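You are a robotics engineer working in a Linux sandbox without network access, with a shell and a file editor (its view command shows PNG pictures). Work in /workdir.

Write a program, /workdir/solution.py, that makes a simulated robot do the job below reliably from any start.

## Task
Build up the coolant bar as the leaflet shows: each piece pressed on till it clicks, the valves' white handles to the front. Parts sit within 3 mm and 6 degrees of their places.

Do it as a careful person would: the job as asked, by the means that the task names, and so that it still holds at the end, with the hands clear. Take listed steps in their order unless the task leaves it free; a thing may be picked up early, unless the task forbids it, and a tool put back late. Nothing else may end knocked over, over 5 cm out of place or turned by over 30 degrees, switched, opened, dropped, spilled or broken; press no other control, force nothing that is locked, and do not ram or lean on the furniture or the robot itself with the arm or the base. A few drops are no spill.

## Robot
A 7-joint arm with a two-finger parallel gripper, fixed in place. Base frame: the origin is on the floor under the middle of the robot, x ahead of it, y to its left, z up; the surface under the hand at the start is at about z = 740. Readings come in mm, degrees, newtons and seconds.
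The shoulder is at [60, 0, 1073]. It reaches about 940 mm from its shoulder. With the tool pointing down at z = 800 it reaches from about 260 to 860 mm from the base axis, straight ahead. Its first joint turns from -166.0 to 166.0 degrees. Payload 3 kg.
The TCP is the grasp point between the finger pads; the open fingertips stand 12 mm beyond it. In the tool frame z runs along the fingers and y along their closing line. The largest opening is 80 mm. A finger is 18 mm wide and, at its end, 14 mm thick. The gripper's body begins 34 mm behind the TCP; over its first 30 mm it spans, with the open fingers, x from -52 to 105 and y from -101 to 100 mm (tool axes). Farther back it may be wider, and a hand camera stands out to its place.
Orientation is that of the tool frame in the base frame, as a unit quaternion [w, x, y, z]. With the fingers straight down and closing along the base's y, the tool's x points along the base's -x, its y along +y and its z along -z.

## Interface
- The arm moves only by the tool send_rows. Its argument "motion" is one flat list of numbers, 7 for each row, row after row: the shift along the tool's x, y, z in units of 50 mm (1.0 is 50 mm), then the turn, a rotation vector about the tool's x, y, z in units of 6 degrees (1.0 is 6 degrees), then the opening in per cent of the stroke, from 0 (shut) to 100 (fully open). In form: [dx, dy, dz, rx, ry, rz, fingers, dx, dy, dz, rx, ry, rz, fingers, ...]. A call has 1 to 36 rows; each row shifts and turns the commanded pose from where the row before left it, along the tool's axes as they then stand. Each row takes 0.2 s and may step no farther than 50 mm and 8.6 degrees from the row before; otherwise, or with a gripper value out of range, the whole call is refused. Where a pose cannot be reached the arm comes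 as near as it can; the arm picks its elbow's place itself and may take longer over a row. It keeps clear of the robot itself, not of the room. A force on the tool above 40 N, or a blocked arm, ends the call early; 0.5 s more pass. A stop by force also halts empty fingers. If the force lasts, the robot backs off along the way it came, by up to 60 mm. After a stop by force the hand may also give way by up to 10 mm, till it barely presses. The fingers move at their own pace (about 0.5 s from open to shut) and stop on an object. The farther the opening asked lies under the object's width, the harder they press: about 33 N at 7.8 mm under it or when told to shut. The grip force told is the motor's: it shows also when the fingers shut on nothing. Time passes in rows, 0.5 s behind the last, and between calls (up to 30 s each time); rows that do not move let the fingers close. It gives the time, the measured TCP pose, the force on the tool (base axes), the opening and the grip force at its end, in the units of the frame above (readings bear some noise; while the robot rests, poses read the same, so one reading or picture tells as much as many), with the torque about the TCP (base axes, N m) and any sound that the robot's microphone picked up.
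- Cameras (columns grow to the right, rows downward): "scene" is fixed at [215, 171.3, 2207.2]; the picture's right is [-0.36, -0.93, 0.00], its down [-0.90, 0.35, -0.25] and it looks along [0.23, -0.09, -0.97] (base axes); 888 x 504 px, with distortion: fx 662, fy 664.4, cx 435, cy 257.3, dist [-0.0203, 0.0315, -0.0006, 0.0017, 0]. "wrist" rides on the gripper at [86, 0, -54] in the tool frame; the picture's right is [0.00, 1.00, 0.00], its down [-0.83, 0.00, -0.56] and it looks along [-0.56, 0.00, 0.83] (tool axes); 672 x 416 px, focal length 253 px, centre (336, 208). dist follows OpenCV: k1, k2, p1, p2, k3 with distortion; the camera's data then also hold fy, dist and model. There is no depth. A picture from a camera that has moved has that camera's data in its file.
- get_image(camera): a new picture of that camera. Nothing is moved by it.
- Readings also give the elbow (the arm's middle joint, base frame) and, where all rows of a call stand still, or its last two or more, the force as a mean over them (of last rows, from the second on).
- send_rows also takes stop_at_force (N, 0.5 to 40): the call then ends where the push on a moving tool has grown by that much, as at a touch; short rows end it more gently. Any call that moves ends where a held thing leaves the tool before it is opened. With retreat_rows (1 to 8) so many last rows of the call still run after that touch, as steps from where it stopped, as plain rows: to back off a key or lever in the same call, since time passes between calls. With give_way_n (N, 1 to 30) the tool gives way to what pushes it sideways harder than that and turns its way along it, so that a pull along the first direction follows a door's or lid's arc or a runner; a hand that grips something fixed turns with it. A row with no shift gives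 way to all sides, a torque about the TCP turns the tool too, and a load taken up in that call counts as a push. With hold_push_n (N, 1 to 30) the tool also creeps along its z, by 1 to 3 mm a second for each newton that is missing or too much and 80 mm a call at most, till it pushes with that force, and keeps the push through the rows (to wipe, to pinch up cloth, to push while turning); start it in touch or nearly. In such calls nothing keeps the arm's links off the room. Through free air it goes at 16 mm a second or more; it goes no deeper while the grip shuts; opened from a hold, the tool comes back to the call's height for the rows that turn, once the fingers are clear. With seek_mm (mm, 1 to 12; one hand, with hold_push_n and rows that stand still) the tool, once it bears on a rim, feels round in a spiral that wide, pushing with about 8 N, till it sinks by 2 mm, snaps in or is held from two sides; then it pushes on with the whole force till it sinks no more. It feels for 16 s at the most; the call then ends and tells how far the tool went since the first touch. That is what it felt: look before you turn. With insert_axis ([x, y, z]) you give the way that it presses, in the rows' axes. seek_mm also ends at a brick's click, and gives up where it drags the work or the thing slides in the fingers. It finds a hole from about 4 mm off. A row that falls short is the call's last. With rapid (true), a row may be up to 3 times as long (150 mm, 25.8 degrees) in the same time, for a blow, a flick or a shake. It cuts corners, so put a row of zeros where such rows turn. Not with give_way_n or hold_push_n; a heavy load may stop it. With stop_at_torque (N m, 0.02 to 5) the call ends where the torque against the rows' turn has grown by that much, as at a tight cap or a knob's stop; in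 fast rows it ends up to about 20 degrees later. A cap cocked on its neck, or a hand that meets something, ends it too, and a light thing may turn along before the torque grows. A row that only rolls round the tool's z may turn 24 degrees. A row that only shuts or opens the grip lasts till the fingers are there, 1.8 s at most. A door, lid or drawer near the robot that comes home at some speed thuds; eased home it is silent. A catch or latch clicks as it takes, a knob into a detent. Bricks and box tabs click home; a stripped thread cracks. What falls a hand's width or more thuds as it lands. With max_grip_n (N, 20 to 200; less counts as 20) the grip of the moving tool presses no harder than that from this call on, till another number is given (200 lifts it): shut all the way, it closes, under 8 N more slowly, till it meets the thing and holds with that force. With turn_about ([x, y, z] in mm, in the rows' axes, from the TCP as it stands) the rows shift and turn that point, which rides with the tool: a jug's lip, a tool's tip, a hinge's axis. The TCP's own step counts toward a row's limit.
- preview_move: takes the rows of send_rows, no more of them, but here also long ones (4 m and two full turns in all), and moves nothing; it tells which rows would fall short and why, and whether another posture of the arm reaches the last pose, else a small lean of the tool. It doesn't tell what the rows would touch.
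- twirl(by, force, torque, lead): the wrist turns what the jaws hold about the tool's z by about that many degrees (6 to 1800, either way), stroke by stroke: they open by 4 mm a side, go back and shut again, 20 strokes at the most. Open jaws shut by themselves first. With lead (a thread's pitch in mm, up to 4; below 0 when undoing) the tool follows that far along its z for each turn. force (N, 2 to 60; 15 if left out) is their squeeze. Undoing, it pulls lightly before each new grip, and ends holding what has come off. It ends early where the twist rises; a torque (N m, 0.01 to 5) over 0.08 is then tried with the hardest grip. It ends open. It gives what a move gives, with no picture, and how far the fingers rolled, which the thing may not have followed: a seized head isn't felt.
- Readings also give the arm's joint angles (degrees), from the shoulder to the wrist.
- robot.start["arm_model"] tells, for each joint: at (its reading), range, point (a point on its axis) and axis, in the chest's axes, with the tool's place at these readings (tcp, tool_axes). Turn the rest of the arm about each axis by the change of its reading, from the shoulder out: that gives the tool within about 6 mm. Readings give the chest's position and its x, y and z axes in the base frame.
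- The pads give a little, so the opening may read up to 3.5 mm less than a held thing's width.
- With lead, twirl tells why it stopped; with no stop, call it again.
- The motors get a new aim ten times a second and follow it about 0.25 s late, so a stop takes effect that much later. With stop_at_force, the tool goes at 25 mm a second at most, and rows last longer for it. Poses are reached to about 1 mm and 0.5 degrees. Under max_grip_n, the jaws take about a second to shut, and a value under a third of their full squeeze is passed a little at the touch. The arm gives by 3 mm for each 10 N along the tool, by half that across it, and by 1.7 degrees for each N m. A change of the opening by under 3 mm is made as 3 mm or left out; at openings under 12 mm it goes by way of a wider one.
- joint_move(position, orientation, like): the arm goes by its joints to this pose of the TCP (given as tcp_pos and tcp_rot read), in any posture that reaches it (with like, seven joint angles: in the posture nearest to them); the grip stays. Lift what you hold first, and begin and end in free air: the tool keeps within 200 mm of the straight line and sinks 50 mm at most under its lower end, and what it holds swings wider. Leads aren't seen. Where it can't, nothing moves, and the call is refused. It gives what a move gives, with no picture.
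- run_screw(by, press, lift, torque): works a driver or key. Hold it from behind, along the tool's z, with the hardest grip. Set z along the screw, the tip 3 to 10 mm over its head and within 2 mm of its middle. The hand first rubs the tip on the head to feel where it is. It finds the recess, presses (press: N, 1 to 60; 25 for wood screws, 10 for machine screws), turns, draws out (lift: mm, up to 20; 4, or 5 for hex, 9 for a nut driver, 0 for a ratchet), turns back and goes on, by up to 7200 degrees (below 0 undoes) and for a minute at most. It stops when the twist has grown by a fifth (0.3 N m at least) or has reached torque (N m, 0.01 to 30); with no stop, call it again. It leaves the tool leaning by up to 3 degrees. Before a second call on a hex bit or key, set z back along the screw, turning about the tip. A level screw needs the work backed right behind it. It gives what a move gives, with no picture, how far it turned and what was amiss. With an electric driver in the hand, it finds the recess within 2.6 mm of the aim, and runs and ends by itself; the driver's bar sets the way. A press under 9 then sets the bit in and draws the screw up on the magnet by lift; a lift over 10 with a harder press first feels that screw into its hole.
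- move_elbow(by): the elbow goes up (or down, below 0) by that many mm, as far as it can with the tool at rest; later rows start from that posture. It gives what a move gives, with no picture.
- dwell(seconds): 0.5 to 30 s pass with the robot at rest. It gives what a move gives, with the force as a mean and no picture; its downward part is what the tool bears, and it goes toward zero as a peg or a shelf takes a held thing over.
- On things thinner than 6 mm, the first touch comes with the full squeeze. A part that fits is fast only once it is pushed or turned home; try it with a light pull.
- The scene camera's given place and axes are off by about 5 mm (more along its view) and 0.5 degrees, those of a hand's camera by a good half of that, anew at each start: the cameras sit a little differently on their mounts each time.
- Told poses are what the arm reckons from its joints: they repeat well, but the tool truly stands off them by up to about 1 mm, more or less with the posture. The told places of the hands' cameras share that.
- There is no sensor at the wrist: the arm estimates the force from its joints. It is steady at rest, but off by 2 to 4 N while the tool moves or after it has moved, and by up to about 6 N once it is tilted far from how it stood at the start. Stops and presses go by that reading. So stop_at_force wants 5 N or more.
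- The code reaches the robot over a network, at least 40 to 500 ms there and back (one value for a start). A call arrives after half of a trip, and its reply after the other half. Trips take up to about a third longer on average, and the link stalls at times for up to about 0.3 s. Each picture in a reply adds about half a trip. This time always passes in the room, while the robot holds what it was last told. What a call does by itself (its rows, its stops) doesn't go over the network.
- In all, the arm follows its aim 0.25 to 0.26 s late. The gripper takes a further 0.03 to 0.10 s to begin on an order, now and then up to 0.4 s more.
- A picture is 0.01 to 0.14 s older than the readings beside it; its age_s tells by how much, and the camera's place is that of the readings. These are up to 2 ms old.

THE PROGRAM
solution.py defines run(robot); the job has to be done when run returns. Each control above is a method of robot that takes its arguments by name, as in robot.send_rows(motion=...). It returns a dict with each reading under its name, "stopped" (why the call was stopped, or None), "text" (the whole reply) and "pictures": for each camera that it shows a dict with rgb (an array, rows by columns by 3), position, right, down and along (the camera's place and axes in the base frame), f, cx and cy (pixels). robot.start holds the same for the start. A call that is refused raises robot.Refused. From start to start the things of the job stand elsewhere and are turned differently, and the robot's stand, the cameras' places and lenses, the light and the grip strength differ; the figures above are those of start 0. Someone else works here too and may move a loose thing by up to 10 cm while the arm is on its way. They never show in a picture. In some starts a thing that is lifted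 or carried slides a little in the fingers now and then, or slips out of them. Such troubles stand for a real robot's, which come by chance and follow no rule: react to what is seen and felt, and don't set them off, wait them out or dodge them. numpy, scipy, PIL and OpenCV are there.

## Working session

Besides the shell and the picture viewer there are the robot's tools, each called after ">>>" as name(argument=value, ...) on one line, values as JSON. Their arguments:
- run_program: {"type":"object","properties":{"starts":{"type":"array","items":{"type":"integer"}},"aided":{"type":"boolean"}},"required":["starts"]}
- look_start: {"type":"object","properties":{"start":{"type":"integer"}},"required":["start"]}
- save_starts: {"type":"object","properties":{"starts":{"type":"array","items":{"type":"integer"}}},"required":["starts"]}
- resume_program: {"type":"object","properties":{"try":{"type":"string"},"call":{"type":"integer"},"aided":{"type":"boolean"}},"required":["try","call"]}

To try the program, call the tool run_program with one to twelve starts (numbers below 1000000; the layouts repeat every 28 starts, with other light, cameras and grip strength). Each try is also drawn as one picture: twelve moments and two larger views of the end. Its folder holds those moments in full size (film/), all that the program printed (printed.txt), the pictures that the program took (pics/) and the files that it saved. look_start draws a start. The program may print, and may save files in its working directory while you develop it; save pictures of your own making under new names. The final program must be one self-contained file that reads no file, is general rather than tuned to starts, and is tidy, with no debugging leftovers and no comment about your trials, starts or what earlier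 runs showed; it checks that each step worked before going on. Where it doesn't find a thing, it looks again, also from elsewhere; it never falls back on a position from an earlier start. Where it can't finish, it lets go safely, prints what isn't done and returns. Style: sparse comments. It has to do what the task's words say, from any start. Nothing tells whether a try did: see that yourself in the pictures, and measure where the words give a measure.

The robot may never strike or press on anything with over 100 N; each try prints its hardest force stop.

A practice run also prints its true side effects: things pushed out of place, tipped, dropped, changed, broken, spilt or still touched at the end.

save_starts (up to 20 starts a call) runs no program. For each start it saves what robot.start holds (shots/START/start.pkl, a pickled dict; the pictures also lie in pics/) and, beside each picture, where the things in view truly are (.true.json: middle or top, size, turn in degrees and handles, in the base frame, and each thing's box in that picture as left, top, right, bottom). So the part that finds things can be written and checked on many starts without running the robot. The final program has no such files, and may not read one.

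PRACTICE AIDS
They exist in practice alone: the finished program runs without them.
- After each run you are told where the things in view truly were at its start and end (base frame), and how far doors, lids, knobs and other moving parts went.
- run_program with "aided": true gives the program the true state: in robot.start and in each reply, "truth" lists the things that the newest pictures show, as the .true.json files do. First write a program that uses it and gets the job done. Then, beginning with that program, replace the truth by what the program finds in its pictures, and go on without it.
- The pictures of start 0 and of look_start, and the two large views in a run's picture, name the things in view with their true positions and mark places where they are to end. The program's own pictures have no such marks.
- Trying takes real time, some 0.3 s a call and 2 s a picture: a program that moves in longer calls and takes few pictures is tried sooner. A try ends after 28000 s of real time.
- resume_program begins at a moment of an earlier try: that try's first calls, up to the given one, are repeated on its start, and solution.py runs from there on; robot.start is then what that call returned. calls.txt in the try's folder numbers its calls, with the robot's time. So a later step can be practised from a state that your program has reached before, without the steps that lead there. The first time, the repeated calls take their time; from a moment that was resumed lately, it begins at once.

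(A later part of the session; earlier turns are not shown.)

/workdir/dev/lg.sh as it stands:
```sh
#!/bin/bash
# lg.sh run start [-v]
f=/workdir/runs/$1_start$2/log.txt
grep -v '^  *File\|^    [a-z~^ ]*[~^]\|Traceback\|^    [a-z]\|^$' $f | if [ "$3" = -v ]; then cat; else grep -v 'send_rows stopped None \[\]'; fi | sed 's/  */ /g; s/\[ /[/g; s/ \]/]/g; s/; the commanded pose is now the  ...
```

```bash
cd /workdir && cat dev/hook.py; ls runs | tail -12; ls runs/019_start14 | grep -v pkl; for s in 2 13 14 15 16 17 4 6; do echo "== $s"; dev/lg.sh 019 $s | grep -E 'fit_stack.*fan top' | awk -F'fan top' '{split($1,a," "); print a[1],a[2],a[6], "fan top" $2}' | cut -c1-150; done
```

```text
# DEV HOOK
import pickle as _pk, time as _tm, traceback as _tb, os as _os
np.set_printoptions(precision=1, suppress=True, linewidth=200)
_TN = {'cap': 'blanking cap', 'jet': 'jet nozzle', 'fan': 'fan nozzle', 'rose': 'rose nozzle', **{f'{c} pipe': f'{c} jointed pipe' for c in ('long', 'short', 'medium')}}
class _D: log = None; truth = {}; t = 0; n = 0; depth = 0; calls = 0; job = None
def _log(*a): print(f'{_D.t:6.0f} c{_D.calls}', ' ' * _D.depth, *a, file=_D.log, flush=True)
class _Proxy:
    def __init__(s, r): s._r = r; s.start = r.start; s.Refused = r.Refused
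    def __getattr__(s, k):
        f = getattr(s._r, k)
        def g(**a):
            try: o = f(**a)
            except s.Refused as e: _log(k, 'REFUSED', e, _D.job.arm.q, np.array(a.get('like', 0)), _D.job.arm.T[:3, 3], np.array(a.get('position', 0))); raise
            _D.calls += 1; _D.t = o.get('time', _D.t)
            if k == 'get_image':
                _D.truth = {t['name']: t for t in o.get('truth', [])}; _D.n += 1; j = _D.job
                p = dict(o['pictures']['wrist']); p['rgb'] = cv2.imencode('.png', p['rgb'], [cv2.IMWRITE_PNG_COMPRESSION, 1])[1]
                _pk.dump(dict(pic=p, truth=_D.truth, width=j.arm.width, q=j.arm.q, things={n: b.T for n, b in j.things.items()}, mounted=set(j.mounted),
                              load=j.load and vars(j.load), lens=j.lens and vars(j.lens)), open(f'v{_D.n:03d}.pkl', 'wb'))
            else:
                h = [l for l in o['text'].splitlines() if l.startswith('heard')]
                if o.get('stopped') or h or _D.verbose: _log(k, 'stopped', o.get('stopped'), h, np.array(o['tcp_pos']) - _D.ref, o['force'], o['width'])
            return o
        return g
_D.verbose = False; _D.ref = np.zeros(3)
def _vs(name, T):
    t = _D.truth.get(_TN.get(name, name))
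    if t is None: return ''
    P = PARTS[name].points; e = apply(T, (P.min(0) + P.max(0)) / 2) - t['centre']
    return f'err {e} tilt {angle(T[:3, 2], EZ):.1f}/{t["tilt"]}' + (f' yaw {wrap(heading(T[:3, 0]) - t["yaw"]):.0f}' if keyed(name) and t['tilt'] < 30 else '')
def _stk(j, port):
    B = inverse(j.things['bar'].T); out = []
    for n in j.stack(port):
        T = B @ j.things[n].T; top = apply(T, EZ * (PARTS[n].length - 6.6)) - (PORTS[port], 0, 0); t = _D.truth.get(_TN.get(n, n))
        out.append(f'{n[:3]} top{top[:2]} lean{np.degrees(T[:2, 2])}' + (f' yaw{heading(T[:3, 0]):.0f}' if keyed(n) else '') + f' r{j.rise(n):.1f} m{j.misfit(n):.1f} ' + _vs(n, j.things[n].T))
    return ' | '.join(out)
def _wrap(cls, name, before=None, after=None):
    f = getattr(cls, name, None)
    if f is None: return
    def g(s, *a, **k):
        if before: _log(name, before(s, *a, **k))
        _D.depth += bool(before); t0 = _tm.process_time()
        try: r = f(s, *a, **k)
        except Trouble as e:
            if before: _log(name, 'TROUBLE', e)
            raise
        finally: _D.depth -= bool(before)
        _D.cpu = _tm.process_time() - t0
        if after: _log(name + ' ->', after(s, r, *a, **k))
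        return r
    setattr(cls, name, g)
def _pl(s, p, name, *a, **k):
    if p is None: return f'{name} None {_D.cpu:.0f}s'
    return f'{name} c{p.cost:.1f}({p.start.cost:.1f},{p.end.cost:.1f}) lean{np.degrees(np.arctan2(p.grip[2, 0], -p.grip[2, 2])):.0f} z{p.grip[2, 3]:.0f} w{p.width:.0f}/{p.opening:.0f} tilt{angle(p.start.T[:3, 2], -EZ):.0f} {_D.cpu:.0f}s'
def _pr(s, home): _D.verbose = True; _D.ref = home[:3, 3]; return f'tilt {angle(home[:3, 2], -EZ):.0f} dir {home[:2, 2]} q {s.q.round().astype(int)} idle {s.force}'
def _pe(s, r, home): _D.verbose = False; _D.ref = np.zeros(3); return f'{r} rot {rotvec(s.T[:3, :3] @ home[:3, :3].T)}'
def _ih(s, g, v):
    d = inverse(g) @ s.load.grip
    return f'v{_D.n} moved {d[:3, 3]} {rotvec(d[:3, :3])} ' + _vs(s.load.name, v.tool @ inverse(g))
_wrap(Planner, 'plan', after=_pl); _wrap(Arm, 'press', _pr, _pe)
for _n in ('take', 'trim', 'relocate', 'true_up', 'push'): _wrap(Job, _n, lambda s, n, *a, **k: n)
for _n in ('mount', 'park', 'first_survey', 'recover', 'loosen', 'withdraw'): _wrap(Job, _n, lambda s, *a: ' '.join(map(str, a)))
_wrap(Job, 'survey', lambda s, *a: '', lambda s, r, *a: f'v{_D.n} eye {s.lens.error * (1, 1, 1, 100, 100, 100)} missing {[n for n in PARTS if n not in s.things]} {_D.cpu:.0f}s')
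_wrap(Job, 'watch', after=lambda s, r, n, *a: f'v{_D.n} ' + _vs(n, s.things[n].T))
_wrap(Job, 'close_on', after=lambda s, r, *a: f'w {s.arm.width} F {s.arm.force}')
_wrap(Job, 'in_hand', after=_ih); _wrap(Job, 'anchor', after=lambda s, r, *a: r)
_wrap(Job, 'fit_stack', after=lambda s, r, port, views, lift=0.3, **k: f'v{_D.n} n{len(views)} sh{(np.array(r) * 100).astype(int)} shift{views[-1].shift} ' + (_stk(s, port) if lift > 1 or len(views) == 1 else ''))
_wrap(Arm, 'touch', after=lambda s, r: f'{r} F {s.force}'); _wrap(Planner, 'shove', after=lambda s, p, n, top: p and f'top {top} open {p.opening} {p.start.T[:3, 3]} to {p.end.T[:3, 3]} tilt {angle(p.start.T[:3, 2], -EZ):.0f} {_D.cpu:.0f}s')
_init = Job.__init__
def _ini(s, r): _D.job = s; _init(s, r)
Job.__init__ = _ini
_run = run
def run(robot):
    _D.log = open('log.txt', 'w')
    try: _run(_Proxy(robot))
    except Exception: _log(_tb.format_exc()); print(_tb.format_exc()[-500:])
    j = _D.job; _log('END', sorted(j.mounted)); print('t', _D.t, 'mounted', len(j.mounted))
    _pk.dump(dict(heaps=j.scene.heaps, bench=j.scene.bench, g0=j.scene.grid[0, 0], things={n: b.T for n, b in j.things.items()}), open('scene.pkl', 'wb'))
015_start12
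016_start12
017_start12
018_start1
019_start13
019_start14
019_start15
019_start16
019_start17
019_start2
019_start4
019_start6
calls.txt
film
film.png
log.txt
pics
printed.txt
solution.py
== 2
1025 c634 n1 fan top[0.8 -3.1] lean[0.7 -1.2] yaw-180 r0.0 m1.6 err [-0.3 -0.4 0.3] tilt 1.4/1 yaw 3
1026 c636 n1 fan top[-0.1 -0.5] lean[0. -0.2] yaw-180 r0.0 m0.3 err [-0.2 -0.3 0.2] tilt 0.2/1 yaw 2
1050 c651 n2 fan top[-0.4 0.6] lean[-0.3 1.1] yaw-3 r-0.5 m0.9 err [-0.8 0.4 -0.5] tilt 1.1/1 yaw 179
1261 c787 n2 fan top[-0.5 0.5] lean[-0. 1.] yaw-3 r-0.4 m0.8 err [-1. 0.5 -0.4] tilt 1.0/1 yaw 179
== 13
739 c545 n1 fan top[-1.3 -1.5] lean[-1.1 -8.] yaw180 r0.0 m2.4 err [2.7 -0.1 0.5] tilt 8.1/1 yaw 1
741 c547 n1 fan top[2.2 3.1] lean[-0.2 -0.1] yaw-180 r0.0 m2.3 err [5. -2.4 -0.6] tilt 0.2/8 yaw 1
742 c549 n1 fan top[1.7 -2.6] lean[-0.1 -4.1] yaw180 r0.0 m1.3 err [3.5 -3.8 -1.7] tilt 4.2/8 yaw 1
767 c566 n2 fan top[-3.3 0.9] lean[0.9 12.1] yaw179 r1.4 m3.6 err [1.3 -0.5 -0.3] tilt 12.2/12 yaw -0
790 c578 n1 fan top[2.1 6.3] lean[6.8 12.9] yaw179 r-0.0 m4.3 err [-2.6 -0.3 -1.4] tilt 14.7/17 yaw -0
809 c591 n2 fan top[0.7 11.3] lean[2.6 16.7] yaw176 r1.6 m5.2 err [1.4 -0.1 0.4] tilt 17.2/17 yaw -3
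839 c614 n1 fan top[0.3 0.3] lean[2.4 -0.1] yaw176 r-0.1 m1.4 err [1.2 0.3 0.2] tilt 2.4/1 yaw -4
840 c616 n1 fan top[1.3 1.9] lean[2. 2.5] yaw176 r-0.1 m1.6 err [2.1 -0.8 -0.7] tilt 3.2/2 yaw -8
842 c618 n1 fan top[0.7 0.1] lean[0.6 0.1] yaw-179 r-0.0 m0.3 err [1.9 -0.6 -0.7] tilt 0.6/5 yaw -7
858 c631 n2 fan top[-2.4 -1.4] lean[-5.4 -2.1] yaw-174 r0.4 m2.5 err [1.1 -0.2 -0.3] tilt 5.8/5 yaw -2
873 c643 n1 fan top[1.3 0.3] lean[3.1 -0.7] yaw177 r-0.1 m1.3 err [1.4 -0.5 -0.9] tilt 3.2/1 yaw -4
875 c645 n1 fan top[-1.6 -1.2] lean[-3.8 -3.] yaw173 r-0.0 m2.5 err [0.5 0.4 -0.8] tilt 4.9/2 yaw -10
876 c647 n1 fan top[-2.4 0.4] lean[-3.4 -0.2] yaw-177 r-0.0 m1.3 err [0.3 1.2 -0.7] tilt 3.5/4 yaw -7
892 c659 n2 fan top[2.8 1.1] lean[4.9 4.4] yaw-173 r0.6 m3.0 err [0.8 -0.5 -0.3] tilt 6.6/6 yaw -1
912 c672 n1 fan top[-1.9 1.2] lean[-1. 0.5] yaw178 r0.0 m1.2 err [0.9 0.5 -0.7] tilt 1.2/0 yaw -2
927 c683 n2 fan top[-0.6 1.2] lean[-0.4 0.6] yaw179 r0.7 m0.6 err [0.9 -0.7 -0.2] tilt 0.7/0 yaw -1
1101 c821 n2 fan top[-0.5 1.2] lean[0.4 0.4] yaw-180 r1.1 m0.8 err [1. -0.5 -0.1] tilt 0.6/0 yaw -0
== 14
1001 c581 n1 fan top[-0.4 -1.] lean[-0.3 -0.8] yaw180 r-0.0 m0.5 err [-1.8 -0.8 0.4] tilt 0.9/5 yaw 2
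1022 c595 n2 fan top[0.7 2.9] lean[1.2 4.9] yaw178 r0.1 m1.6 err [0.2 0.3 -0.2] tilt 5.1/5 yaw 0
1045 c607 n1 fan top[0.8 -0.8] lean[4.1 1.2] yaw-178 r-0.2 m1.4 err [-0.2 -0.1 -1.] tilt 4.3/0 yaw 2
1047 c609 n1 fan top[-0.1 1.1] lean[0.9 0.9] yaw178 r-0.1 m0.8 err [0.3 0.3 -0.9] tilt 1.2/4 yaw -0
1049 c611 n1 fan top[-0.1 -0.3] lean[0.3 0.1] yaw178 r-0.1 m0.5 err [0.6 0.4 -0.9] tilt 0.3/5 yaw -2
1068 c623 n2 fan top[-1.1 -1.] lean[-4.9 -1.9] yaw-178 r0.3 m1.6 err [-0.2 -0.1 -0.9] tilt 5.3/5 yaw -0
1088 c635 n1 fan top[1. 1.4] lean[3. 1.8] yaw-174 r-0.1 m2.1 err [0.7 0. -1.] tilt 3.4/1 yaw 6
1090 c637 n1 fan top[-2.4 0.4] lean[-5.5 1.7] yaw-177 r-0.1 m1.9 err [0.3 1. -1.1] tilt 5.8/4 yaw 9
1092 c639 n1 fan top[-0.6 -0.8] lean[-2.9 -0.5] yaw177 r-0.1 m1.3 err [-0.3 0.9 -1.] tilt 2.9/4 yaw 6
1112 c651 n2 fan top[2.4 -1.] lean[5.2 -2.4] yaw174 r0.7 m2.4 err [0.3 -0.4 -0.6] tilt 5.7/6 yaw 0
1135 c664 n1 fan top[4.6 1.1] lean[2.5 1.1] yaw-178 r-0.0 m2.3 err [3.3 -2.7 -0.8] tilt 2.7/1 yaw 2
1137 c666 n1 fan top[-2.6 -0.1] lean[-1.3 0.2] yaw180 r-0.0 m1.3 err [1.2 -1. -0.7] tilt 1.3/3 yaw 3
1139 c668 n1 fan top[1.8 -0.3] lean[1.1 -0.] yaw179 r-0.0 m0.9 err [2.7 -2.8 -0.7] tilt 1.2/2 yaw 2
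1158 c680 n2 fan top[-3.9 -0.3] lean[-2.7 -0.6] yaw-2 r0.3 m1.8 err [-0.4 -0.4 -0.6] tilt 2.8/3 yaw -180
1179 c692 n1 fan top[0.6 0.7] lean[0. -0.1] yaw-0 r0.1 m0.6 err [-0.1 0.6 -0.5] tilt 0.1/1 yaw 180
1180 c694 n1 fan top[0.1 0.3] lean[-0. -0.2] yaw-1 r0.1 m0.3 err [0.2 0.7 -0.5] tilt 0.2/0 yaw 179
1198 c705 n2 fan top[-0.3 -0.3] lean[-0.1 0.1] yaw1 r0.4 m0.2 err [-0.5 -0.6 -0.7] tilt 0.2/0 yaw -179
1410 c838 n2 fan top[-0.1 -0.3] lean[0.4 -0.1] yaw1 r0.5 m0.3 err [-0.4 -0.5 -0.6] tilt 0.4/0 yaw -179
== 15
1012 c645 n1 fan top[-0.2 -4.] lean[0.1 -3.7] yaw0 r0.0 m1.7 err [-0.7 0.4 0.3] tilt 3.7/1 yaw -161
1014 c647 n1 fan top[0.3 -2.3] lean[-0.2 -4.] yaw-0 r-0.0 m1.2 err [-2. 0.7 -0.6] tilt 4.0/2 yaw -161
1016 c649 n1 fan top[0.1 -1.6] lean[0.3 -1.9] yaw0 r-0.0 m0.6 err [-2.9 0.1 -0.7] tilt 1.9/6 yaw -161
1036 c662 n2 fan top[0.2 5.6] lean[-0.1 8.6] yaw-20 r0.4 m6.4 err [0.3 -0.1 -1.] tilt 8.6/8 yaw 179
1058 c674 n1 fan top[-0.5 -0.9] lean[0.2 -1.] yaw-5 r-0.0 m1.6 err [-0.5 0.7 -0.8] tilt 1.1/0 yaw 175
1060 c676 n1 fan top[1.2 -2.1] lean[1.8 -3.7] yaw-7 r0.0 m2.4 err [-0.9 0.4 -0.8] tilt 4.1/1 yaw 168
1062 c678 n1 fan top[-2.1 0.8] lean[-5.7 0.2] yaw5 r-0.1 m2.2 err [-1.1 0.6 -1.1] tilt 5.7/5 yaw 173
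1080 c690 n2 fan top[2.1 2.] lean[3.7 4.9] yaw9 r0.3 m3.1 err [-0.2 0.1 -0.7] tilt 6.1/5 yaw -179
1114 c705 n1 fan top[-0.8 8.] lean[1.1 6.6] yaw9 r0.0 m3.6 err [4.3 2.2 -1.1] tilt 6.7/6 yaw -171
1116 c707 n1 fan top[-1.4 2.9] lean[1. 4.9] yaw9 r0.0 m2.9 err [7.7 1.8 -0.8] tilt 5.0/3 yaw -170
1139 c721 n2 fan top[0.7 -5.4] lean[3.2 0.5] yaw-2 r-0.0 m3.3 err [0.6 0.3 -0.8] tilt 3.2/3 yaw 179
1173 c736 n1 fan top[-0.5 -2.8] lean[-0.3 -1.1] yaw-2 r-0.1 m1.5 err [-3.4 0.5 -1.1] tilt 1.1/5 yaw 179
1175 c738 n1 fan top[-4. -2.5] lean[-5.4 -1.] yaw-2 r-0.1 m1.9 err [-1. 2.6 -1.1] tilt 5.5/4 yaw 179
1176 c740 n1 fan top[-4. -3.6] lean[-5. -6.2] yaw-2 r-0.0 m2.4 err [-3.7 2.7 -1.] tilt 8.0/5 yaw 179
1199 c754 n2 fan top[0.2 3.2] lean[2.7 4.5] yaw177 r0.1 m1.7 err [0.1 0.7 -0.7] tilt 5.3/5 yaw -2
1222 c767 n1 fan top[0.2 0.1] lean[1.9 2.] yaw180 r-0.1 m0.8 err [0.7 0.5 -1.] tilt 2.8/1 yaw -0
1224 c769 n1 fan top[0.1 1.3] lean[0.1 1.6] yaw172 r-0.1 m2.5 err [1. -0. -0.9] tilt 1.6/2 yaw -9
1226 c771 n1 fan top[0.9 -0.6] lean[0.9 -1.2] yaw-179 r-0.1 m0.5 err [1. -0.5 -0.9] tilt 1.5/4 yaw -8
1244 c783 n2 fan top[-0.6 -1.2] lean[-2.2 -1.8] yaw-173 r-0.1 m2.1 err [0.5 0. -0.7] tilt 2.8/3 yaw -1
1262 c795 n1 fan top[0.5 -0.6] lean[1.2 -0.5] yaw177 r-0.0 m0.8 err [-0.2 0.9 -0.7] tilt 1.3/0 yaw -3
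1263 c797 n1 fan top[-0.9 -2.4] lean[-0.8 -4.1] yaw171 r0.0 m3.0 err [-1. 0.7 -0.7] tilt 4.2/1 yaw -11
1265 c799 n1 fan top[-2.3 0.9] lean[-4.7 0.6] yaw-175 r-0.1 m2.0 err [-1.1 1.1 -0.9] tilt 4.8/4 yaw -6
1283 c811 n2 fan top[3.1 2.1] lean[4.5 4.4] yaw-172 r0.3 m3.0 err [-0. 0.3 -0.6] tilt 6.3/5 yaw 1
1307 c826 n1 fan top[0. 0.] lean[0. 0.] yaw-180 r0.0 m0.0 err [0.2 0.1 -0.7] tilt 0.0/0 yaw -0
1323 c837 n2 fan top[0. 0.1] lean[-0.6 0.4] yaw179 r0.1 m0.4 err [0.2 -0.1 -0.8] tilt 0.7/0 yaw -1
1513 c967 n2 fan top[0.3 0.1] lean[0.3 0.6] yaw180 r0.7 m0.5 err [0.1 -0.1 -0.5] tilt 0.7/0 yaw -0
1544 c982 n1 fan top[0.3 3.6] lean[1.4 2.2] yaw180 r0.0 m1.7 err [3.1 -0.8 -0.9] tilt 2.5/1 yaw 5
1546 c984 n1 fan top[3.9 1.] lean[3.1 0.8] yaw180 r0.0 m1.8 err [3.9 -0.9 -0.7] tilt 3.2/2 yaw 5
1548 c986 n1 fan top[3.9 -0.5] lean[3. -0.7] yaw180 r0.0 m1.8 err [3.8 -0.9 -0.7] tilt 3.0/2 yaw 5
1573 c1002 n2 fan top[1.3 -7.3] lean[0.8 -2.9] yaw175 r0.4 m3.8 err [-0.3 0. -0.4] tilt 3.0/4 yaw 0
1602 c1015 n1 fan top[0.1 -4.2] lean[0.7 -2.9] yaw175 r0.0 m2.0 err [-3.2 0.2 -0.8] tilt 3.0/0 yaw 0
1604 c1017 n1 fan top[0.3 -4.6] lean[0.6 -2.9] yaw175 r-0.0 m2.2 err [-3.6 1. -0.8] tilt 3.0/0 yaw 0
1626 c1031 n2 fan top[1.8 -0.3] lean[0.9 0.4] yaw175 r0.8 m1.5 err [-0.2 0.6 -0.2] tilt 1.0/1 yaw -0
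1648 c1045 n1 fan top[1.6 -0.1] lean[2.5 -0.1] yaw179 r0.0 m0.8 err [0.1 -0.7 -0.7] tilt 2.5/0 yaw -1
1669 c1059 n2 fan top[-0.2 0.1] lean[0.3 0.6] yaw-180 r0.8 m0.5 err [0.1 0.3 -0.3] tilt 0.6/0 yaw 0
== 16
698 c493 n1 fan top[1.4 1.3] lean[1.6 -5.6] yaw-180 r0.0 m1.8 err [3.5 1.6 0.] tilt 5.8/0 yaw -1
699 c495 n1 fan top[-0.4 -0.3] lean[0.6 -6.2] yaw-180 r0.0 m1.8 err [4.4 3.7 -0.7] tilt 6.2/6 yaw -1
701 c497 n1 fan top[-0.1 0.4] lean[0.1 -1.1] yaw180 r0.0 m0.4 err [5.2 3.8 -1.8] tilt 1.1/11 yaw -1
724 c514 n2 fan top[-1.1 -1.4] lean[-2.6 12.3] yaw1 r1.2 m3.7 err [0.1 0. -0.7] tilt 12.6/12 yaw 180
749 c529 n1 fan top[-1.2 3.5] lean[-2.6 12.3] yaw1 r0.0 m3.7 err [-3.5 -5.5 -1.3] tilt 12.6/19 yaw 176
769 c543 n2 fan top[-2.8 11.6] lean[-4.1 17.8] yaw4 r1.4 m5.6 err [0.2 -0. -0.] tilt 18.6/18 yaw 179
788 c555 n1 fan top[-0.4 -1.9] lean[0.1 -3.3] yaw-9 r0.0 m2.8 err [-1.2 0.9 -1.6] tilt 3.3/0 yaw 171
790 c557 n1 fan top[-1.7 0.9] lean[-3.3 0.4] yaw4 r0.0 m1.5 err [-1.2 1.3 -1.5] tilt 3.3/3 yaw 175
791 c559 n1 fan top[0.5 -0.4] lean[1.3 -0.1] yaw-2 r0.0 m0.7 err [-1.4 0.9 -1.6] tilt 1.3/4 yaw 173
807 c571 n2 fan top[1.9 1.8] lean[2.1 3.4] yaw7 r1.1 m2.4 err [0.3 0.9 -0.4] tilt 4.0/4 yaw 180
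823 c583 n1 fan top[1.2 2.] lean[2.2 2.5] yaw-7 r0.0 m2.3 err [2.1 0.8 -1.5] tilt 3.4/0 yaw 173
825 c585 n1 fan top[0.2 -1.] lean[-0.1 -0.6] yaw1 r-0.0 m0.5 err [1.4 0.5 -1.6] tilt 0.6/4 yaw 174
826 c587 n1 fan top[-0.2 0.5] lean[-0.1 0.5] yaw-1 r-0.0 m0.4 err [1.9 0.7 -1.5] tilt 0.5/3 yaw 173
842 c599 n2 fan top[-1.1 -1.5] lean[-1.9 -2.5] yaw6 r0.9 m2.1 err [0.8 0.1 -0.5] tilt 3.1/3 yaw 179
857 c609 n1 fan top[8.2 -1.2] lean[6. 0.2] yaw-6 r0.0 m3.9 err [3.5 -5.2 -1.8] tilt 6.0/0 yaw 173
858 c611 n1 fan top[-9. -2.1] lean[-4.1 -5.5] yaw-5 r0.0 m4.6 err [-2.1 0.3 -2.1] tilt 6.8/6 yaw 169
860 c613 n1 fan top[-0.5 0.1] lean[-2.3 -1.3] yaw0 r0.1 m0.8 err [-1.8 0.5 -1.4] tilt 2.7/5 yaw 169
876 c625 n2 fan top[1.3 4.3] lean[0.4 6.1] yaw11 r1.1 m3.8 err [0.4 0.2 -0.7] tilt 6.1/6 yaw -180
898 c640 n1 fan top[0. 0.] lean[0. 0.] yaw-0 r0.0 m0.0 err [-0.2 0.2 -1.7] tilt 0.0/0 yaw 180
914 c653 n2 fan top[0.2 0.5] lean[-0. 0.6] yaw180 r0.9 m0.6 err [0.2 0.3 -0.7] tilt 0.6/0 yaw -0
1227 c870 n2 fan top[0.2 0.6] lean[0.1 0.8] yaw-180 r1.2 m0.8 err [0.2 0.4 -0.6] tilt 0.8/0 yaw 0
== 17
714 c507 n1 fan top[-1. -1.1] lean[-1.2 -0.7] yaw180 r0.0 m0.7 err [-1. 0.2 -0.6] tilt 1.4/1 yaw 1
716 c509 n1 fan top[-0.3 -0.] lean[-0.5 -7.] yaw-180 r0.0 m2.1 err [1.4 1.9 -0.8] tilt 7.1/2 yaw 1
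738 c524 n2 fan top[0.7 0.1] lean[1.2 2.] yaw-180 r0.1 m0.7 err [0.1 -0.2 -0.9] tilt 2.3/2 yaw 1
918 c659 n2 fan top[0.6 0.1] lean[1.3 2.1] yaw179 r-0.0 m0.7 err [-0.1 -0.1 -0.8] tilt 2.5/2 yaw 0
== 4
1218 c659 n1 fan top[1.2 -1.5] lean[-0.1 0.6] yaw180 r0.0 m1.2 err [0.4 0.1 -0.6] tilt 0.6/0 yaw -1
1220 c661 n1 fan top[0.4 -0.1] lean[-0.4 -0.1] yaw180 r0.1 m0.3 err [0. -0.2 -0.5] tilt 0.4/1 yaw -1
1222 c663 n1 fan top[0.3 -0.1] lean[-0.5 -0.1] yaw180 r0.1 m0.2 err [-0.1 -0.1 -0.5] tilt 0.5/1 yaw -1
1247 c677 n2 fan top[0.2 -0.3] lean[-0.3 -0.3] yaw-179 r0.7 m0.5 err [-0.2 -0.2 -0.8] tilt 0.5/1 yaw 0
1458 c809 n2 fan top[0.4 -0.2] lean[0.4 -0.4] yaw-178 r0.4 m0.6 err [-0.1 -0.2 -1.] tilt 0.5/1 yaw 1
== 6
949 c621 n1 fan top[0.2 2.8] lean[-1.6 4.4] yaw-165 r-0.2 m4.6 err [0.4 -0.8 -1.3] tilt 4.7/1 yaw -1
951 c623 n1 fan top[-0.1 -0.1] lean[-0. -0.4] yaw-165 r-0.1 m4.4 err [0.9 -1.2 -0.9] tilt 0.4/4 yaw -1
970 c637 n2 fan top[0.1 -2.6] lean[1.1 -2.7] yaw-164 r0.4 m4.9 err [-0.4 0.2 -0.8] tilt 2.9/4 yaw 0
992 c650 n1 fan top[1.5 0.9] lean[1.2 0.5] yaw176 r-0.0 m1.3 err [-0.5 -0.6 -0.7] tilt 1.2/1 yaw -4
994 c652 n1 fan top[-3.7 0.1] lean[-5.7 0.2] yaw-178 r-0.1 m1.7 err [1.3 1.2 -0.9] tilt 5.7/2 yaw -2
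995 c654 n1 fan top[-4.4 0.4] lean[-4.6 1.3] yaw-175 r-0.0 m2.0 err [4. 2.9 -0.8] tilt 4.8/4 yaw 3
1010 c665 n2 fan top[2.4 -0.9] lean[3.9 -0.1] yaw-178 r0.3 m1.3 err [0.3 0.5 -0.8] tilt 3.9/4 yaw -0
1028 c677 n1 fan top[1.5 1.1] lean[3.6 2.8] yaw173 r-0.1 m2.4 err [0.7 -0.7 -0.9] tilt 4.6/1 yaw -7
1030 c679 n1 fan top[-0.1 -0.2] lean[0.6 -0.] yaw179 r-0.1 m0.4 err [-0.1 -0.9 -0.8] tilt 0.6/5 yaw -7
1032 c681 n1 fan top[0.7 -0.2] lean[0.8 -0.1] yaw180 r-0.1 m0.3 err [0.3 -0.4 -0.8] tilt 0.9/5 yaw -7
1047 c693 n2 fan top[-1.6 -1.9] lean[-4.5 -2.4] yaw-172 r0.5 m2.7 err [0.1 0.8 -0.7] tilt 5.1/5 yaw -0
1066 c705 n1 fan top[-0. 0.] lean[0. 0.] yaw180 r0.0 m0.0 err [0.8 -0.2 -0.6] tilt 0.0/0 yaw -0
1082 c716 n2 fan top[0.6 -0.9] lean[-0.3 0.7] yaw179 r0.6 m0.8 err [-0.5 0.1 -0.6] tilt 0.8/0 yaw -1
1357 c911 n2 fan top[0.8 -1.1] lean[0.4 0.2] yaw180 r1.2 m0.8 err [-0.5 0.1 -0.2] tilt 0.5/0 yaw -0
```

```bash
cd /workdir && cat src/c_vision.py
```

```text
# ---------------------------------------------------------------- pictures

def chroma(rgb):
    logs = np.log(cv2.GaussianBlur(rgb.astype(np.float32), (0, 0), 0.8) + 3)
    return logs[..., 0] - logs[..., 1], logs[..., 1] - logs[..., 2], logs.mean(-1)


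def paint(canvas, outlines, value=1):
    for uv in outlines:
        corners16 = np.round(np.clip(uv, -2000, 3000) * 16).astype(np.int32)
        cv2.fillConvexPoly(canvas, cv2.convexHull(corners16), value, shift=4)
    return canvas


def grown(mask, radius):
    disc = cv2.getStructuringElement(cv2.MORPH_ELLIPSE, (2 * radius + 1,) * 2)
    return cv2.dilate(mask.astype(np.uint8), disc) > 0


def sample(image, uv, smooth=True):
    uv = np.clip(uv, -9, 9999).astype(np.float32)
    return cv2.remap(image, uv, None, cv2.INTER_LINEAR if smooth else cv2.INTER_NEAREST)


class Lens:
    """What is learned about the hand camera: its colour cast and how it sits on its mount."""

    def __init__(self, rgb):
        a, b, light = chroma(rgb)
        wood = (a > 0.05) & (b > 0.1)
        self.light = np.median(light[wood])
        grey = (light > self.light) & (a < 0.02) & (np.abs(b) < 0.09)
        self.cast = (np.median(a[grey]), np.median(b[grey])) if grey.sum() > 500 else (-0.13, -0.02)
        self.error = np.zeros(6)

    def classify(self, rgb):
        a, b, light = chroma(rgb)
        a, b = a - self.cast[0], b - self.cast[1]
        wood = (a > 0.16) & (b > 0.12) & (a < 0.55) & (b < 0.45)
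        light -= np.median(light[wood]) if wood.mean() > 0.1 else self.light
        grey = (a > -0.3) & (np.abs(b - a) < 0.3) & (a + b < np.interp(light, (-1.2, -0.8, -0.2), (0.75, 0.35, 0.26)))
        black = grey & (light < -0.27)
        glints = ~grown(~grown(black, 3), 3) & grey & (light < 0.15)
        blue, sheen = (b < -0.28) & (a < -0.12) & (a + b < -0.58), (b < -0.1) & (b - a < -0.08)
        tests = {RED: (a > 0.5) & (a - b > 0.42), GREEN: (a < -0.14) & (b > 0.14) & (b - a > 0.42),
                 YELLOW: (b > 0.4) & (b - a > 0.32), BLUE: ndimage.binary_dilation(blue, iterations=40, mask=sheen),
                 BLACK: black | glints, WHITE: grey, WOOD: (a > 0.08) & (b > 0.05) & (a + b < 0.9)}
        return np.select(list(tests.values()), list(tests), OTHER).astype(np.uint8)


class View:
    """A picture of the hand camera."""

    def __init__(self, picture, width, lens):
        self.lens, self.width, self.shift = lens, width, np.zeros(3)
        axes = np.array([picture[key] for key in ("right", "down", "along")]).T
        self.told = pose(Rotation.from_matrix(axes).as_matrix(), picture["position"])
        self.f, self.centre = picture["f"], np.array([picture["cx"], picture["cy"]]) - 0.5
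        self.rgb = cv2.GaussianBlur(picture["rgb"].astype(np.float32), (0, 0), 0.6)
        self.colours = lens.classify(picture["rgb"])
        self.update()
        self.mask_hand()

    @property
    def tool(self):
        return shifted(self.told @ inverse(CAMERA), self.shift)

    def mask_hand(self):
        hand = self.paint([apply(self.tool, V) for V in fingers(self.width)])
        self.labels = np.where(grown(hand, 4 if self.lens.error.any() else 12), UNSEEN, self.colours).astype(np.uint8)
        self.labels[-14:] = UNSEEN

    def update(self):
        self.T = shifted(self.told @ twist(self.lens.error), self.shift)
        self.eye = self.T[:3, 3]
        self.matrix = np.diag([self.f, self.f, 1]) @ inverse(self.T)[:3]

    def project(self, points):
        P = self.matrix[:, :3] @ points.reshape(-1, 3).T + self.matrix[:, 3:]
        uv = P[:2] / np.maximum(P[2], 1.0) + self.centre[:, None]
        return cv2.transpose(uv).reshape(points.shape[:-1] + (2,))

    def shows(self, point, margin=0):
        uv = self.project(point)
        return ((uv > -margin) & (uv < np.array(self.colours.shape[::-1]) + margin)).all(-1)

    def at(self, points):
        """Colour classes where these points fall."""
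        return sample(self.labels, self.project(points), False)

    def paint(self, pieces):
        ahead = [X for X in pieces if ((X - self.eye) @ self.T[:3, 2]).max() > 20]
        return paint(np.zeros(self.colours.shape, np.uint8), [self.project(X) for X in ahead]) > 0

    def silhouette(self, body, colour=None):
        return self.paint([apply(body.T, V) for c, V in body.shape.pieces if colour in (None, c)])

    def clutter(self, point, span, colours, others):
        """Where, round a point, other things stand before it or have one of these colours."""
        pieces, ray = [], unit(point - self.eye)
        for other in others:
            shape = other.shape
            offsets = apply(other.T, shape.centres) - self.eye
            along = offsets @ ray
            aside = np.linalg.norm(offsets - along[:, None] * ray, axis=1) - np.linalg.norm(shape.halves, axis=1)
            close = aside < (span + 15) * along / np.linalg.norm(point - self.eye)
            if close.any():
                seen, eye = apply(inverse(other.T), np.array([point, self.eye]))
                nearest = np.clip(seen, shape.centres - shape.halves, shape.centres + shape.halves)
                hides = (((eye - nearest) * (seen - nearest)).sum(1) <= 0) | np.isin(shape.colours, colours)
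                pieces += [apply(other.T, shape.pieces[i][1]) for i in np.flatnonzero(close & hides)]
        return self.paint(pieces)


def outline(view, body):
    """Points along a body's outline: place, pixel, outward normal and colour."""
    shape = body.shape
    X = apply(body.T, shape.points)
    uv, depth = view.project(X).astype(np.float32), (X - view.eye) @ view.T[:3, 2]
    drawn = [(c, s) for c, s in zip(shape.colours, shape.slices) if c != OTHER and depth[s].min() > 15]
    if not drawn:
        return X[:0], uv[:0], uv[:0], shape.colours[:0]
    hulls = [cv2.convexHull(uv[s], returnPoints=False)[:, 0] + s.start for _, s in drawn]
    sizes = np.array([len(hull) for hull in hulls])
    firsts = np.cumsum(sizes) - sizes
    tails = np.concatenate(hulls)
    heads = np.roll(tails, -1)
    heads[firsts + sizes - 1] = tails[firsts]
    steps = uv[heads] - uv[tails]
    normals = unit(steps[:, ::-1] * (1, -1))
    lengths = np.hypot(*steps.T)
    run = np.cumsum(lengths)
    along = np.arange(0.5, run[-1], max(2.0, run[-1] / 500))
    side = np.searchsorted(run, along)
    t = ((run[side] - along) / lengths[side])[:, None]
    places, pixels = (A[tails[side]] * t + A[heads[side]] * (1 - t) for A in (X, uv))
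    piece = np.searchsorted(firsts, side, "right") - 1
    colours, depths = np.array([c for c, _ in drawn]), np.array([depth[s].mean() for _, s in drawn])
    beyond = normals @ (pixels + normals[side]).T - (uv[tails] * normals).sum(1)[:, None]
    covers = (colours[:, None] == colours[piece]) | (depths[:, None] < depths[piece])
    keep = ~(covers & ~np.logical_or.reduceat(beyond > 0, firsts)).any(0)
    return places[keep], pixels[keep], normals[side][keep], colours[piece][keep]


def edges(view, body, reach, hidden):
    """Outline points, how their pixels move with them, and how far outside them the picture's edge lies."""
    X, uv, normals, colours = outline(view, body)
    if not len(X):
        return X, X, np.zeros(0)
    offsets = np.arange(-reach - 4, reach + 4.1, 0.5)
    rays = uv[:, None] + offsets[:, None] * normals[:, None]
    labels = np.where(sample(hidden.view(np.uint8), rays, False), UNSEEN, sample(view.labels, rays, False))
    seen = (labels[:, np.abs(offsets) <= 2] != UNSEEN).all(1)
    X, rays, normals, labels, colours = X[seen], rays[seen], normals[seen], labels[seen], colours[seen]
    if not len(X):
        return X, X, np.zeros(0)
    inside = labels == colours[:, None]
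    window = np.r_[np.full(6, 1 / 6), np.zeros(9)]
    outside = np.where(inside, 0.4 * (labels == WHITE), labels != UNSEEN)
    likely = np.minimum(ndimage.correlate1d(inside * 1.0, window, axis=1),
                        ndimage.correlate1d(outside, window[::-1], axis=1))
    rgb = np.sqrt(sample(view.rgb, rays) + 4)
    slope = np.linalg.norm(np.gradient(rgb, axis=1), axis=-1)
    crest = slope >= ndimage.maximum_filter1d(slope, 3, axis=1)
    score = crest * (likely > 0.3) * np.sqrt(slope * likely) * (1 - 0.4 * (offsets / (reach + 0.5)) ** 2)
    best = 8 + score[:, 8:-8].argmax(1)
    index = np.arange(len(X))
    near = slope[index[:, None], best[:, None] + np.arange(-3, 4)]
    near = np.maximum(near - 0.6 * near[:, 3:4], 0) + 1e-9
    miss = np.where(score[index, best] > 0.25, offsets[best] + 0.5 * near @ np.arange(-3, 4) / near.sum(1), np.nan)
    P = (X - view.eye) @ view.T[:3, :3]
    gain = np.column_stack([normals, -(normals * P[:, :2]).sum(1) / P[:, 2]]) * view.f / P[:, 2:]
    return X, gain @ view.T[:3, :3].T, miss


def adjust(views, joints, others=(), reaches=(6, 4, 3, 2, 2), wobble=0.0, calibrate=False):
    """Fits outlines to the pictures, and returns for each body the share of its outline that lies on an edge.

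    A joint is a list of bodies, a frame, and how far they may shift and turn together in that frame.
    With wobble the views may shift, and with calibrate the camera's seat is fitted too.
    """
    lens, first = views[0].lens, 6 + 3 * len(views)
    spread = np.concatenate([np.array([3, 3, 4, 0.4, 0.4, 0.4]) * calibrate, np.full(first - 6, wobble)]
                            + [s for _, _, s in joints]) + 1e-5
    x = np.zeros(len(spread))
    if calibrate:
        x[:6] = lens.error
    if wobble:
        x[6:first] = np.concatenate([view.shift for view in views])
    begun = {body: body.T for bodies, _, _ in joints for body in bodies}
    movers = {body: [k for k, joint in enumerate(joints) if body in joint[0]] for body in begun}
    pairs = [(i, body, view.clutter(body.middle, body.shape.span, [body.shape.colour], set(others) - {body}))
             for body in begun for i, view in enumerate(views) if view.shows(body.middle, 150)]
    for reach in reaches:
        H, g = np.diag(spread ** -2), -x / spread ** 2
        counts = {body: np.zeros(2) for body in begun}
        for i, body, hidden in pairs:
            X, gain, miss = edges(views[i], body, reach, hidden)
            counts[body] += (np.abs(miss) < 1.2).sum(), len(miss)
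            X, gain, miss = (a[np.isfinite(miss)] for a in (X, gain, miss))
            J = np.hstack([-levers(X, gain, views[i].T), -gain] + [levers(X, gain, joints[k][1]) for k in movers[body]])
            weight = 1 / (1 + (miss / (0.35 * reach)) ** 2)
            used = np.concatenate([np.r_[:6, 6 + 3 * i:9 + 3 * i]] + [first + 6 * k + np.r_[:6] for k in movers[body]])
            swell, total = J.T @ weight, weight.sum() + 2  # blur and glare move a whole outline in or out
            H[np.ix_(used, used)] += J.T @ (J * weight[:, None]) - np.outer(swell, swell) / total
            g[used] += J.T @ (miss * weight) - swell * (miss @ weight) / total
        x += np.linalg.solve(H, g)
        if calibrate:
            lens.error = x[:6].copy()
        for i, view in enumerate(views):
            if wobble:
                view.shift = x[6 + 3 * i:9 + 3 * i].copy()
            view.update()
        moves = [frame @ twist(move) @ inverse(frame) for (_, frame, _), move in zip(joints, x[first:].reshape(-1, 6))]
        for body, T in begun.items():
            for k in reversed(movers[body]):
                T = moves[k] @ T
            body.T = T
    return [on / max(seen, 25) for on, seen in counts.values()]


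def levers(X, gain, frame):
    return np.hstack([gain @ frame[:3, :3], np.radians(np.cross(X - frame[:3, 3], gain) @ frame[:3, :3])])


def free(body, mm=8, degrees=20):
    return [body], pose(p=body.middle), np.repeat([mm, degrees], 3)


def flat(body, lift=0.3):
    return [body], pose(p=body.T[:3, 3]), np.array([8, 8, lift, 0, 0, 8])
```

```bash
cd /workdir && cat > dev/straights.py <<'EOF'
import re, sys, glob, collections
out = collections.defaultdict(list)
for d in sorted(glob.glob('/workdir/runs/' + sys.argv[1])):
    cur = None; seq = []; how = None; plan = ''
    for l in open(d + '/log.txt'):
        m = re.search(r'c\d+ +(trim|take) (.*)', l)
        if m: cur, how, seq = m[2].strip(), m[1], []
        m = re.search(r'plan -> (\w+( \w+)?) c\S+ (lean\S+ z\S+ w\S+ tilt\S+)', l)
        if m and m[1] == cur: plan = m[3]
        if 'fit_stack' in l and cur and 'top[' in l:
            n1 = ' n1 ' in l
            for seg in l.split('|'):
                if re.search(r'\b' + cur[:3] + r' top', seg):
                    t = re.search(r'tilt ([\d.]+)/(\d+)', seg); mm = re.search(r' m([\d.]+)', seg)
                    if not t: continue
                    if n1: seq.append(f'{t[1]}/{t[2]}')
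                    elif seq:
                        out[cur.split()[-1]].append(f'{d.split("/")[-1]:12} {how} {plan:32} ' + ' '.join(seq) + f' => {t[1]}/{t[2]} m{mm[1]}'); seq = []; cur = None
                    break
for k in sys.argv[2:]:
    print(k); print('\n'.join(out[k]))
EOF
python3 dev/straights.py '01[49]*' fan jet rose cap
```

```text
fan
014_start1   take lean-82 z7 w25/36 tilt21         4.1/0 4.2/4 0.2/4 => 2.0/4 m4.1
014_start1   trim lean0 z37 w8/19 tilt4            3.1/0 0.8/3 1.8/2 => 2.8/3 m2.9
014_start1   trim lean0 z37 w8/19 tilt4            4.2/1 3.0/4 1.3/6 => 5.9/7 m3.6
014_start1   trim lean0 z37 w8/19 tilt6            3.4/0 1.0/4 0.3/3 => 3.2/3 m2.7
014_start1   trim lean-22 z37 w8/19 tilt21         0.0/1 => 1.1/1 m1.2
014_start10  take lean-90 z7 w25/36 tilt16         2.5/0 => 2.6/3 m2.4
014_start11  take lean75 z9 w25/36 tilt30          1.1/1 0.5/0 0.9/1 => 0.8/1 m4.3
014_start11  trim lean0 z37 w8/19 tilt2            2.1/1 2.4/1 0.6/3 => 4.1/4 m1.2
014_start11  trim lean0 z37 w8/19 tilt5            1.8/0 3.4/2 0.5/1 => 1.2/1 m1.5
014_start11  trim lean-22 z37 w8/19 tilt22         0.0/0 => 0.5/0 m0.2
014_start12  take lean-90 z7 w25/36 tilt16         2.5/0 0.6/2 => 1.6/2 m0.7
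014_start3   take lean-60 z11 w25/36 tilt44        1.4/0 => 0.2/0 m3.6
014_start3   trim lean0 z37 w8/19 tilt0            2.7/0 6.8/3 6.5/10 => 16.8/10 m8.3
014_start3   trim lean7 z37 w8/19 tilt5            10.6/0 2.2/11 1.0/13 => 11.4/13 m3.7
014_start3   trim lean-7 z37 w8/19 tilt20          1.0/0 => 0.4/0 m0.6
014_start5   take lean-60 z10 w25/36 tilt41        4.6/4 3.6/7 2.0/10 => 11.0/11 m3.8
014_start5   trim lean0 z37 w8/19 tilt11           3.1/0 0.4/3 0.5/3 => 3.7/3 m1.1
014_start5   trim lean0 z37 w8/19 tilt4            3.2/0 1.5/3 2.5/1 => 3.4/3 m1.2
014_start5   trim lean-30 z37 w8/19 tilt28         0.0/0 => 0.4/0 m0.1
014_start8   take lean-82 z7 w25/36 tilt22         1.1/1 1.1/1 0.5/1 => 1.6/1 m4.5
014_start8   trim lean0 z37 w8/19 tilt2            1.1/1 2.1/1 2.6/1 => 2.4/2 m0.9
014_start8   trim lean0 z37 w8/19 tilt3            2.8/0 1.5/3 0.6/4 => 4.0/4 m1.8
014_start9   take lean-60 z11 w25/36 tilt44        5.1/0 2.9/4 2.6/7 => 7.2/7 m6.2
014_start9   trim lean0 z37 w8/19 tilt7            2.7/0 4.7/2 1.3/7 => 8.3/8 m2.5
014_start9   trim lean-7 z37 w8/19 tilt2           0.0/0 => 0.7/0 m0.7
019_start13  take lean-98 z5 w25/36 tilt10         8.1/1 0.2/8 4.2/8 => 12.2/12 m3.6
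019_start13  trim lean0 z37 w8/19 tilt17           2.4/1 3.2/2 0.6/5 => 5.8/5 m2.5
019_start13  trim lean0 z37 w8/19 tilt6            3.2/1 4.9/2 3.5/4 => 6.6/6 m3.0
019_start13  trim lean-15 z37 w8/19 tilt21         1.2/0 => 0.7/0 m0.6
019_start14  take lean-53 z10 w25/36 tilt40        0.9/5 => 5.1/5 m1.6
019_start14  trim lean0 z37 w8/19 tilt5            4.3/0 1.2/4 0.3/5 => 5.3/5 m1.6
019_start14  trim lean0 z37 w8/19 tilt5            3.4/1 5.8/4 2.9/4 => 5.7/6 m2.4
019_start14  trim lean-15 z37 w8/19 tilt20         2.7/1 1.3/3 1.2/2 => 2.8/3 m1.8
019_start14  trim lean-38 z11 w25/36 tilt38        0.1/1 0.2/0 => 0.2/0 m0.2
019_start15  take lean-60 z11 w25/36 tilt44        3.7/1 4.0/2 1.9/6 => 8.6/8 m6.4
019_start15  trim lean0 z37 w8/19 tilt9            1.1/0 4.1/1 5.7/5 => 6.1/5 m3.1
019_start15  trim lean0 z37 w8/19 tilt5            2.8/1 1.6/2 1.5/4 => 2.8/3 m2.1
019_start15  trim lean0 z37 w8/19 tilt3            1.3/0 4.2/1 4.8/4 => 6.3/5 m3.0
019_start15  trim lean-22 z37 w8/19 tilt28         0.0/0 => 0.7/0 m0.4
019_start15  trim lean30 z37 w8/19 tilt29          2.5/0 => 0.6/0 m0.5
019_start16  take lean-98 z6 w25/36 tilt6          5.8/0 6.2/6 1.1/11 => 12.6/12 m3.7
019_start16  trim lean0 z37 w8/19 tilt19           3.3/0 3.3/3 1.3/4 => 4.0/4 m2.4
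019_start16  trim lean0 z37 w8/19 tilt4            3.4/0 0.6/4 0.5/3 => 3.1/3 m2.1
019_start16  trim lean-15 z37 w8/19 tilt13         6.0/0 6.8/6 2.7/5 => 6.1/6 m3.8
019_start16  trim lean-38 z36 w8/19 tilt39         0.0/0 => 0.6/0 m0.6
019_start17  take lean-98 z5 w25/36 tilt10         1.4/1 7.1/2 => 2.3/2 m0.7
019_start2   take lean-60 z11 w25/36 tilt44        1.4/1 0.2/1 => 1.1/1 m0.9
019_start4   take lean-60 z11 w25/36 tilt44        0.6/0 0.4/1 0.5/1 => 0.5/1 m0.5
019_start6   take lean98 z5 w25/36 tilt10          4.7/1 0.4/4 => 2.9/4 m4.9
019_start6   trim lean0 z37 w8/19 tilt3            1.2/1 5.7/2 4.8/4 => 3.9/4 m1.3
019_start6   trim lean0 z37 w8/19 tilt4            4.6/1 0.6/5 0.9/5 => 5.1/5 m2.7
019_start6   trim lean-30 z37 w8/19 tilt25         0.0/0 => 0.8/0 m0.8
jet
014_start1   take lean-68 z9 w25/36 tilt38         2.5/29 => 22.9/28 m6.7
014_start1   trim lean-38 z11 w25/36 tilt10        2.6/0 0.9/2 => 2.0/2 m1.2
014_start1   trim lean-38 z11 w25/36 tilt36        1.4/0 3.3/1 3.1/5 => 1.7/2 m0.8
014_start10  take lean-68 z9 w25/36 tilt37         4.3/0 => 0.1/0 m1.0
014_start10  trim lean-38 z11 w25/36 tilt37        1.3/0 0.1/1 0.4/1 => 1.4/1 m0.4
014_start11  take lean-60 z10 w25/36 tilt28        2.9/2 => 2.1/2 m2.8
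014_start3   take lean-60 z10 w25/36 tilt45        4.1/1 => 0.7/1 m0.7
014_start5   take lean-60 z10 w25/36 tilt45        4.8/0 => 0.2/0 m1.8
014_start8   take lean-68 z9 w25/36 tilt38         0.5/1 0.0/0 0.1/0 => 0.4/0 m0.4
014_start9   take lean-68 z9 w25/36 tilt38         1.7/1 => 0.9/1 m0.4
019_start13  take lean-68 z9 w25/36 tilt38         0.2/0 0.1/0 0.1/0 => 0.6/0 m0.7
019_start14  take lean-68 z9 w25/36 tilt38         1.5/0 0.6/2 0.1/2 => 2.0/2 m0.6
019_start15  take lean-68 z9 w25/36 tilt38         0.9/0 0.2/1 => 1.0/1 m0.3
019_start16  take lean90 z10 w25/36 tilt17         2.8/1 0.5/3 => 2.7/3 m0.8
019_start17  take lean-68 z9 w25/36 tilt38         2.4/3 0.2/1 => 0.7/1 m0.3
019_start2   take lean-98 z6 w25/36 tilt8          1.2/0 1.0/1 0.9/2 => 1.5/1 m0.9
019_start4   take lean-68 z9 w25/36 tilt37         0.4/0 0.2/0 => 0.3/0 m0.4
019_start6   take lean-68 z9 w25/31 tilt38         0.9/0 => 0.3/0 m1.6
019_start6   trim lean-38 z11 w25/36 tilt36        2.5/1 0.2/3 => 2.2/3 m0.7
rose
014_start1   take lean0 z36 w33/44 tilt0           0.7/1 0.3/0 => 0.2/0 m0.7
014_start10  take lean-45 z38 w33/44 tilt37        1.7/1 0.2/1 0.2/1 => 1.3/1 m0.4
014_start11  take lean-53 z37 w33/44 tilt30        0.1/1 0.3/0 0.2/1 => 0.8/1 m0.8
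014_start12  take lean0 z36 w33/44 tilt0           0.4/1 0.3/0 => 0.6/0 m0.3
014_start3   take lean0 z36 w33/44 tilt0           0.2/1 0.4/1 0.0/1 => 1.0/1 m0.4
014_start5   take lean0 z36 w33/44 tilt0           0.6/1 0.3/0 => 0.6/0 m0.5
014_start8   take lean-37 z38 w33/44 tilt44        2.6/1 0.6/2 0.2/1 => 1.9/2 m0.6
014_start9   take lean-53 z37 w33/44 tilt30        1.2/1 0.2/1 0.2/1 => 0.7/1 m0.4
019_start13  take lean0 z36 w33/44 tilt0           0.5/1 0.3/0 => 0.3/0 m0.4
019_start14  take lean0 z36 w33/44 tilt0           0.1/1 => 0.7/1 m0.4
019_start15  take lean-30 z36 w33/44 tilt30        1.7/1 0.7/3 0.4/2 => 2.2/2 m0.6
019_start16  take lean-7 z36 w33/44 tilt8          0.2/0 0.5/1 => 0.6/1 m0.2
019_start17  take lean0 z36 w33/44 tilt0           0.2/1 0.2/1 0.1/1 => 1.2/1 m0.3
019_start2   take lean-45 z38 w33/44 tilt37        1.0/1 0.1/0 => 0.3/0 m0.1
019_start4   take lean-53 z37 w33/44 tilt30        0.7/0 0.2/0 0.3/0 => 0.3/1 m0.4
019_start6   take lean-7 z36 w33/44 tilt8          0.6/0 0.2/1 => 0.7/1 m0.3
cap
014_start1   take lean22 z18 w25/36 tilt22         0.3/0 => 0.9/0 m0.3
014_start10  take lean-15 z19 w25/36 tilt15        7.0/0 => 0.1/0 m0.0
014_start11  take lean0 z16 w25/36 tilt0           1.0/0 => 0.4/0 m0.1
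014_start12  take lean0 z16 w25/36 tilt0           1.5/0 0.8/0 => 0.3/0 m0.1
014_start3   take lean0 z16 w25/36 tilt0           1.2/0 0.9/0 => 0.3/0 m0.1
014_start5   take lean0 z16 w25/36 tilt0           0.5/0 => 0.1/0 m0.0
014_start8   take lean-22 z28 w20/31 tilt23        1.2/0 1.2/0 => 0.8/0 m0.2
014_start9   take lean-30 z18 w25/36 tilt30        1.0/0 => 0.7/0 m0.2
019_start13  take lean0 z16 w25/36 tilt0           1.5/0 1.3/0 1.0/0 => 0.4/0 m0.1
019_start14  take lean0 z16 w25/36 tilt0           1.6/0 1.4/0 1.8/0 => 0.6/0 m0.2
019_start15  take lean0 z16 w25/36 tilt0           0.6/0 => 0.2/0 m0.1
019_start16  take lean0 z16 w25/36 tilt0           2.7/0 1.9/0 0.8/0 => 0.2/0 m0.1
019_start17  take lean0 z16 w25/36 tilt0           1.5/0 1.6/0 1.4/0 => 0.3/0 m0.1
019_start2   take lean0 z16 w25/36 tilt0           2.0/0 1.4/0 1.2/0 => 0.2/0 m0.1
019_start4   take lean-30 z18 w25/36 tilt30        0.4/0 => 0.3/0 m0.1
019_start6   take lean0 z15 w25/36 tilt0           1.2/0 => 0.5/0 m0.1
```

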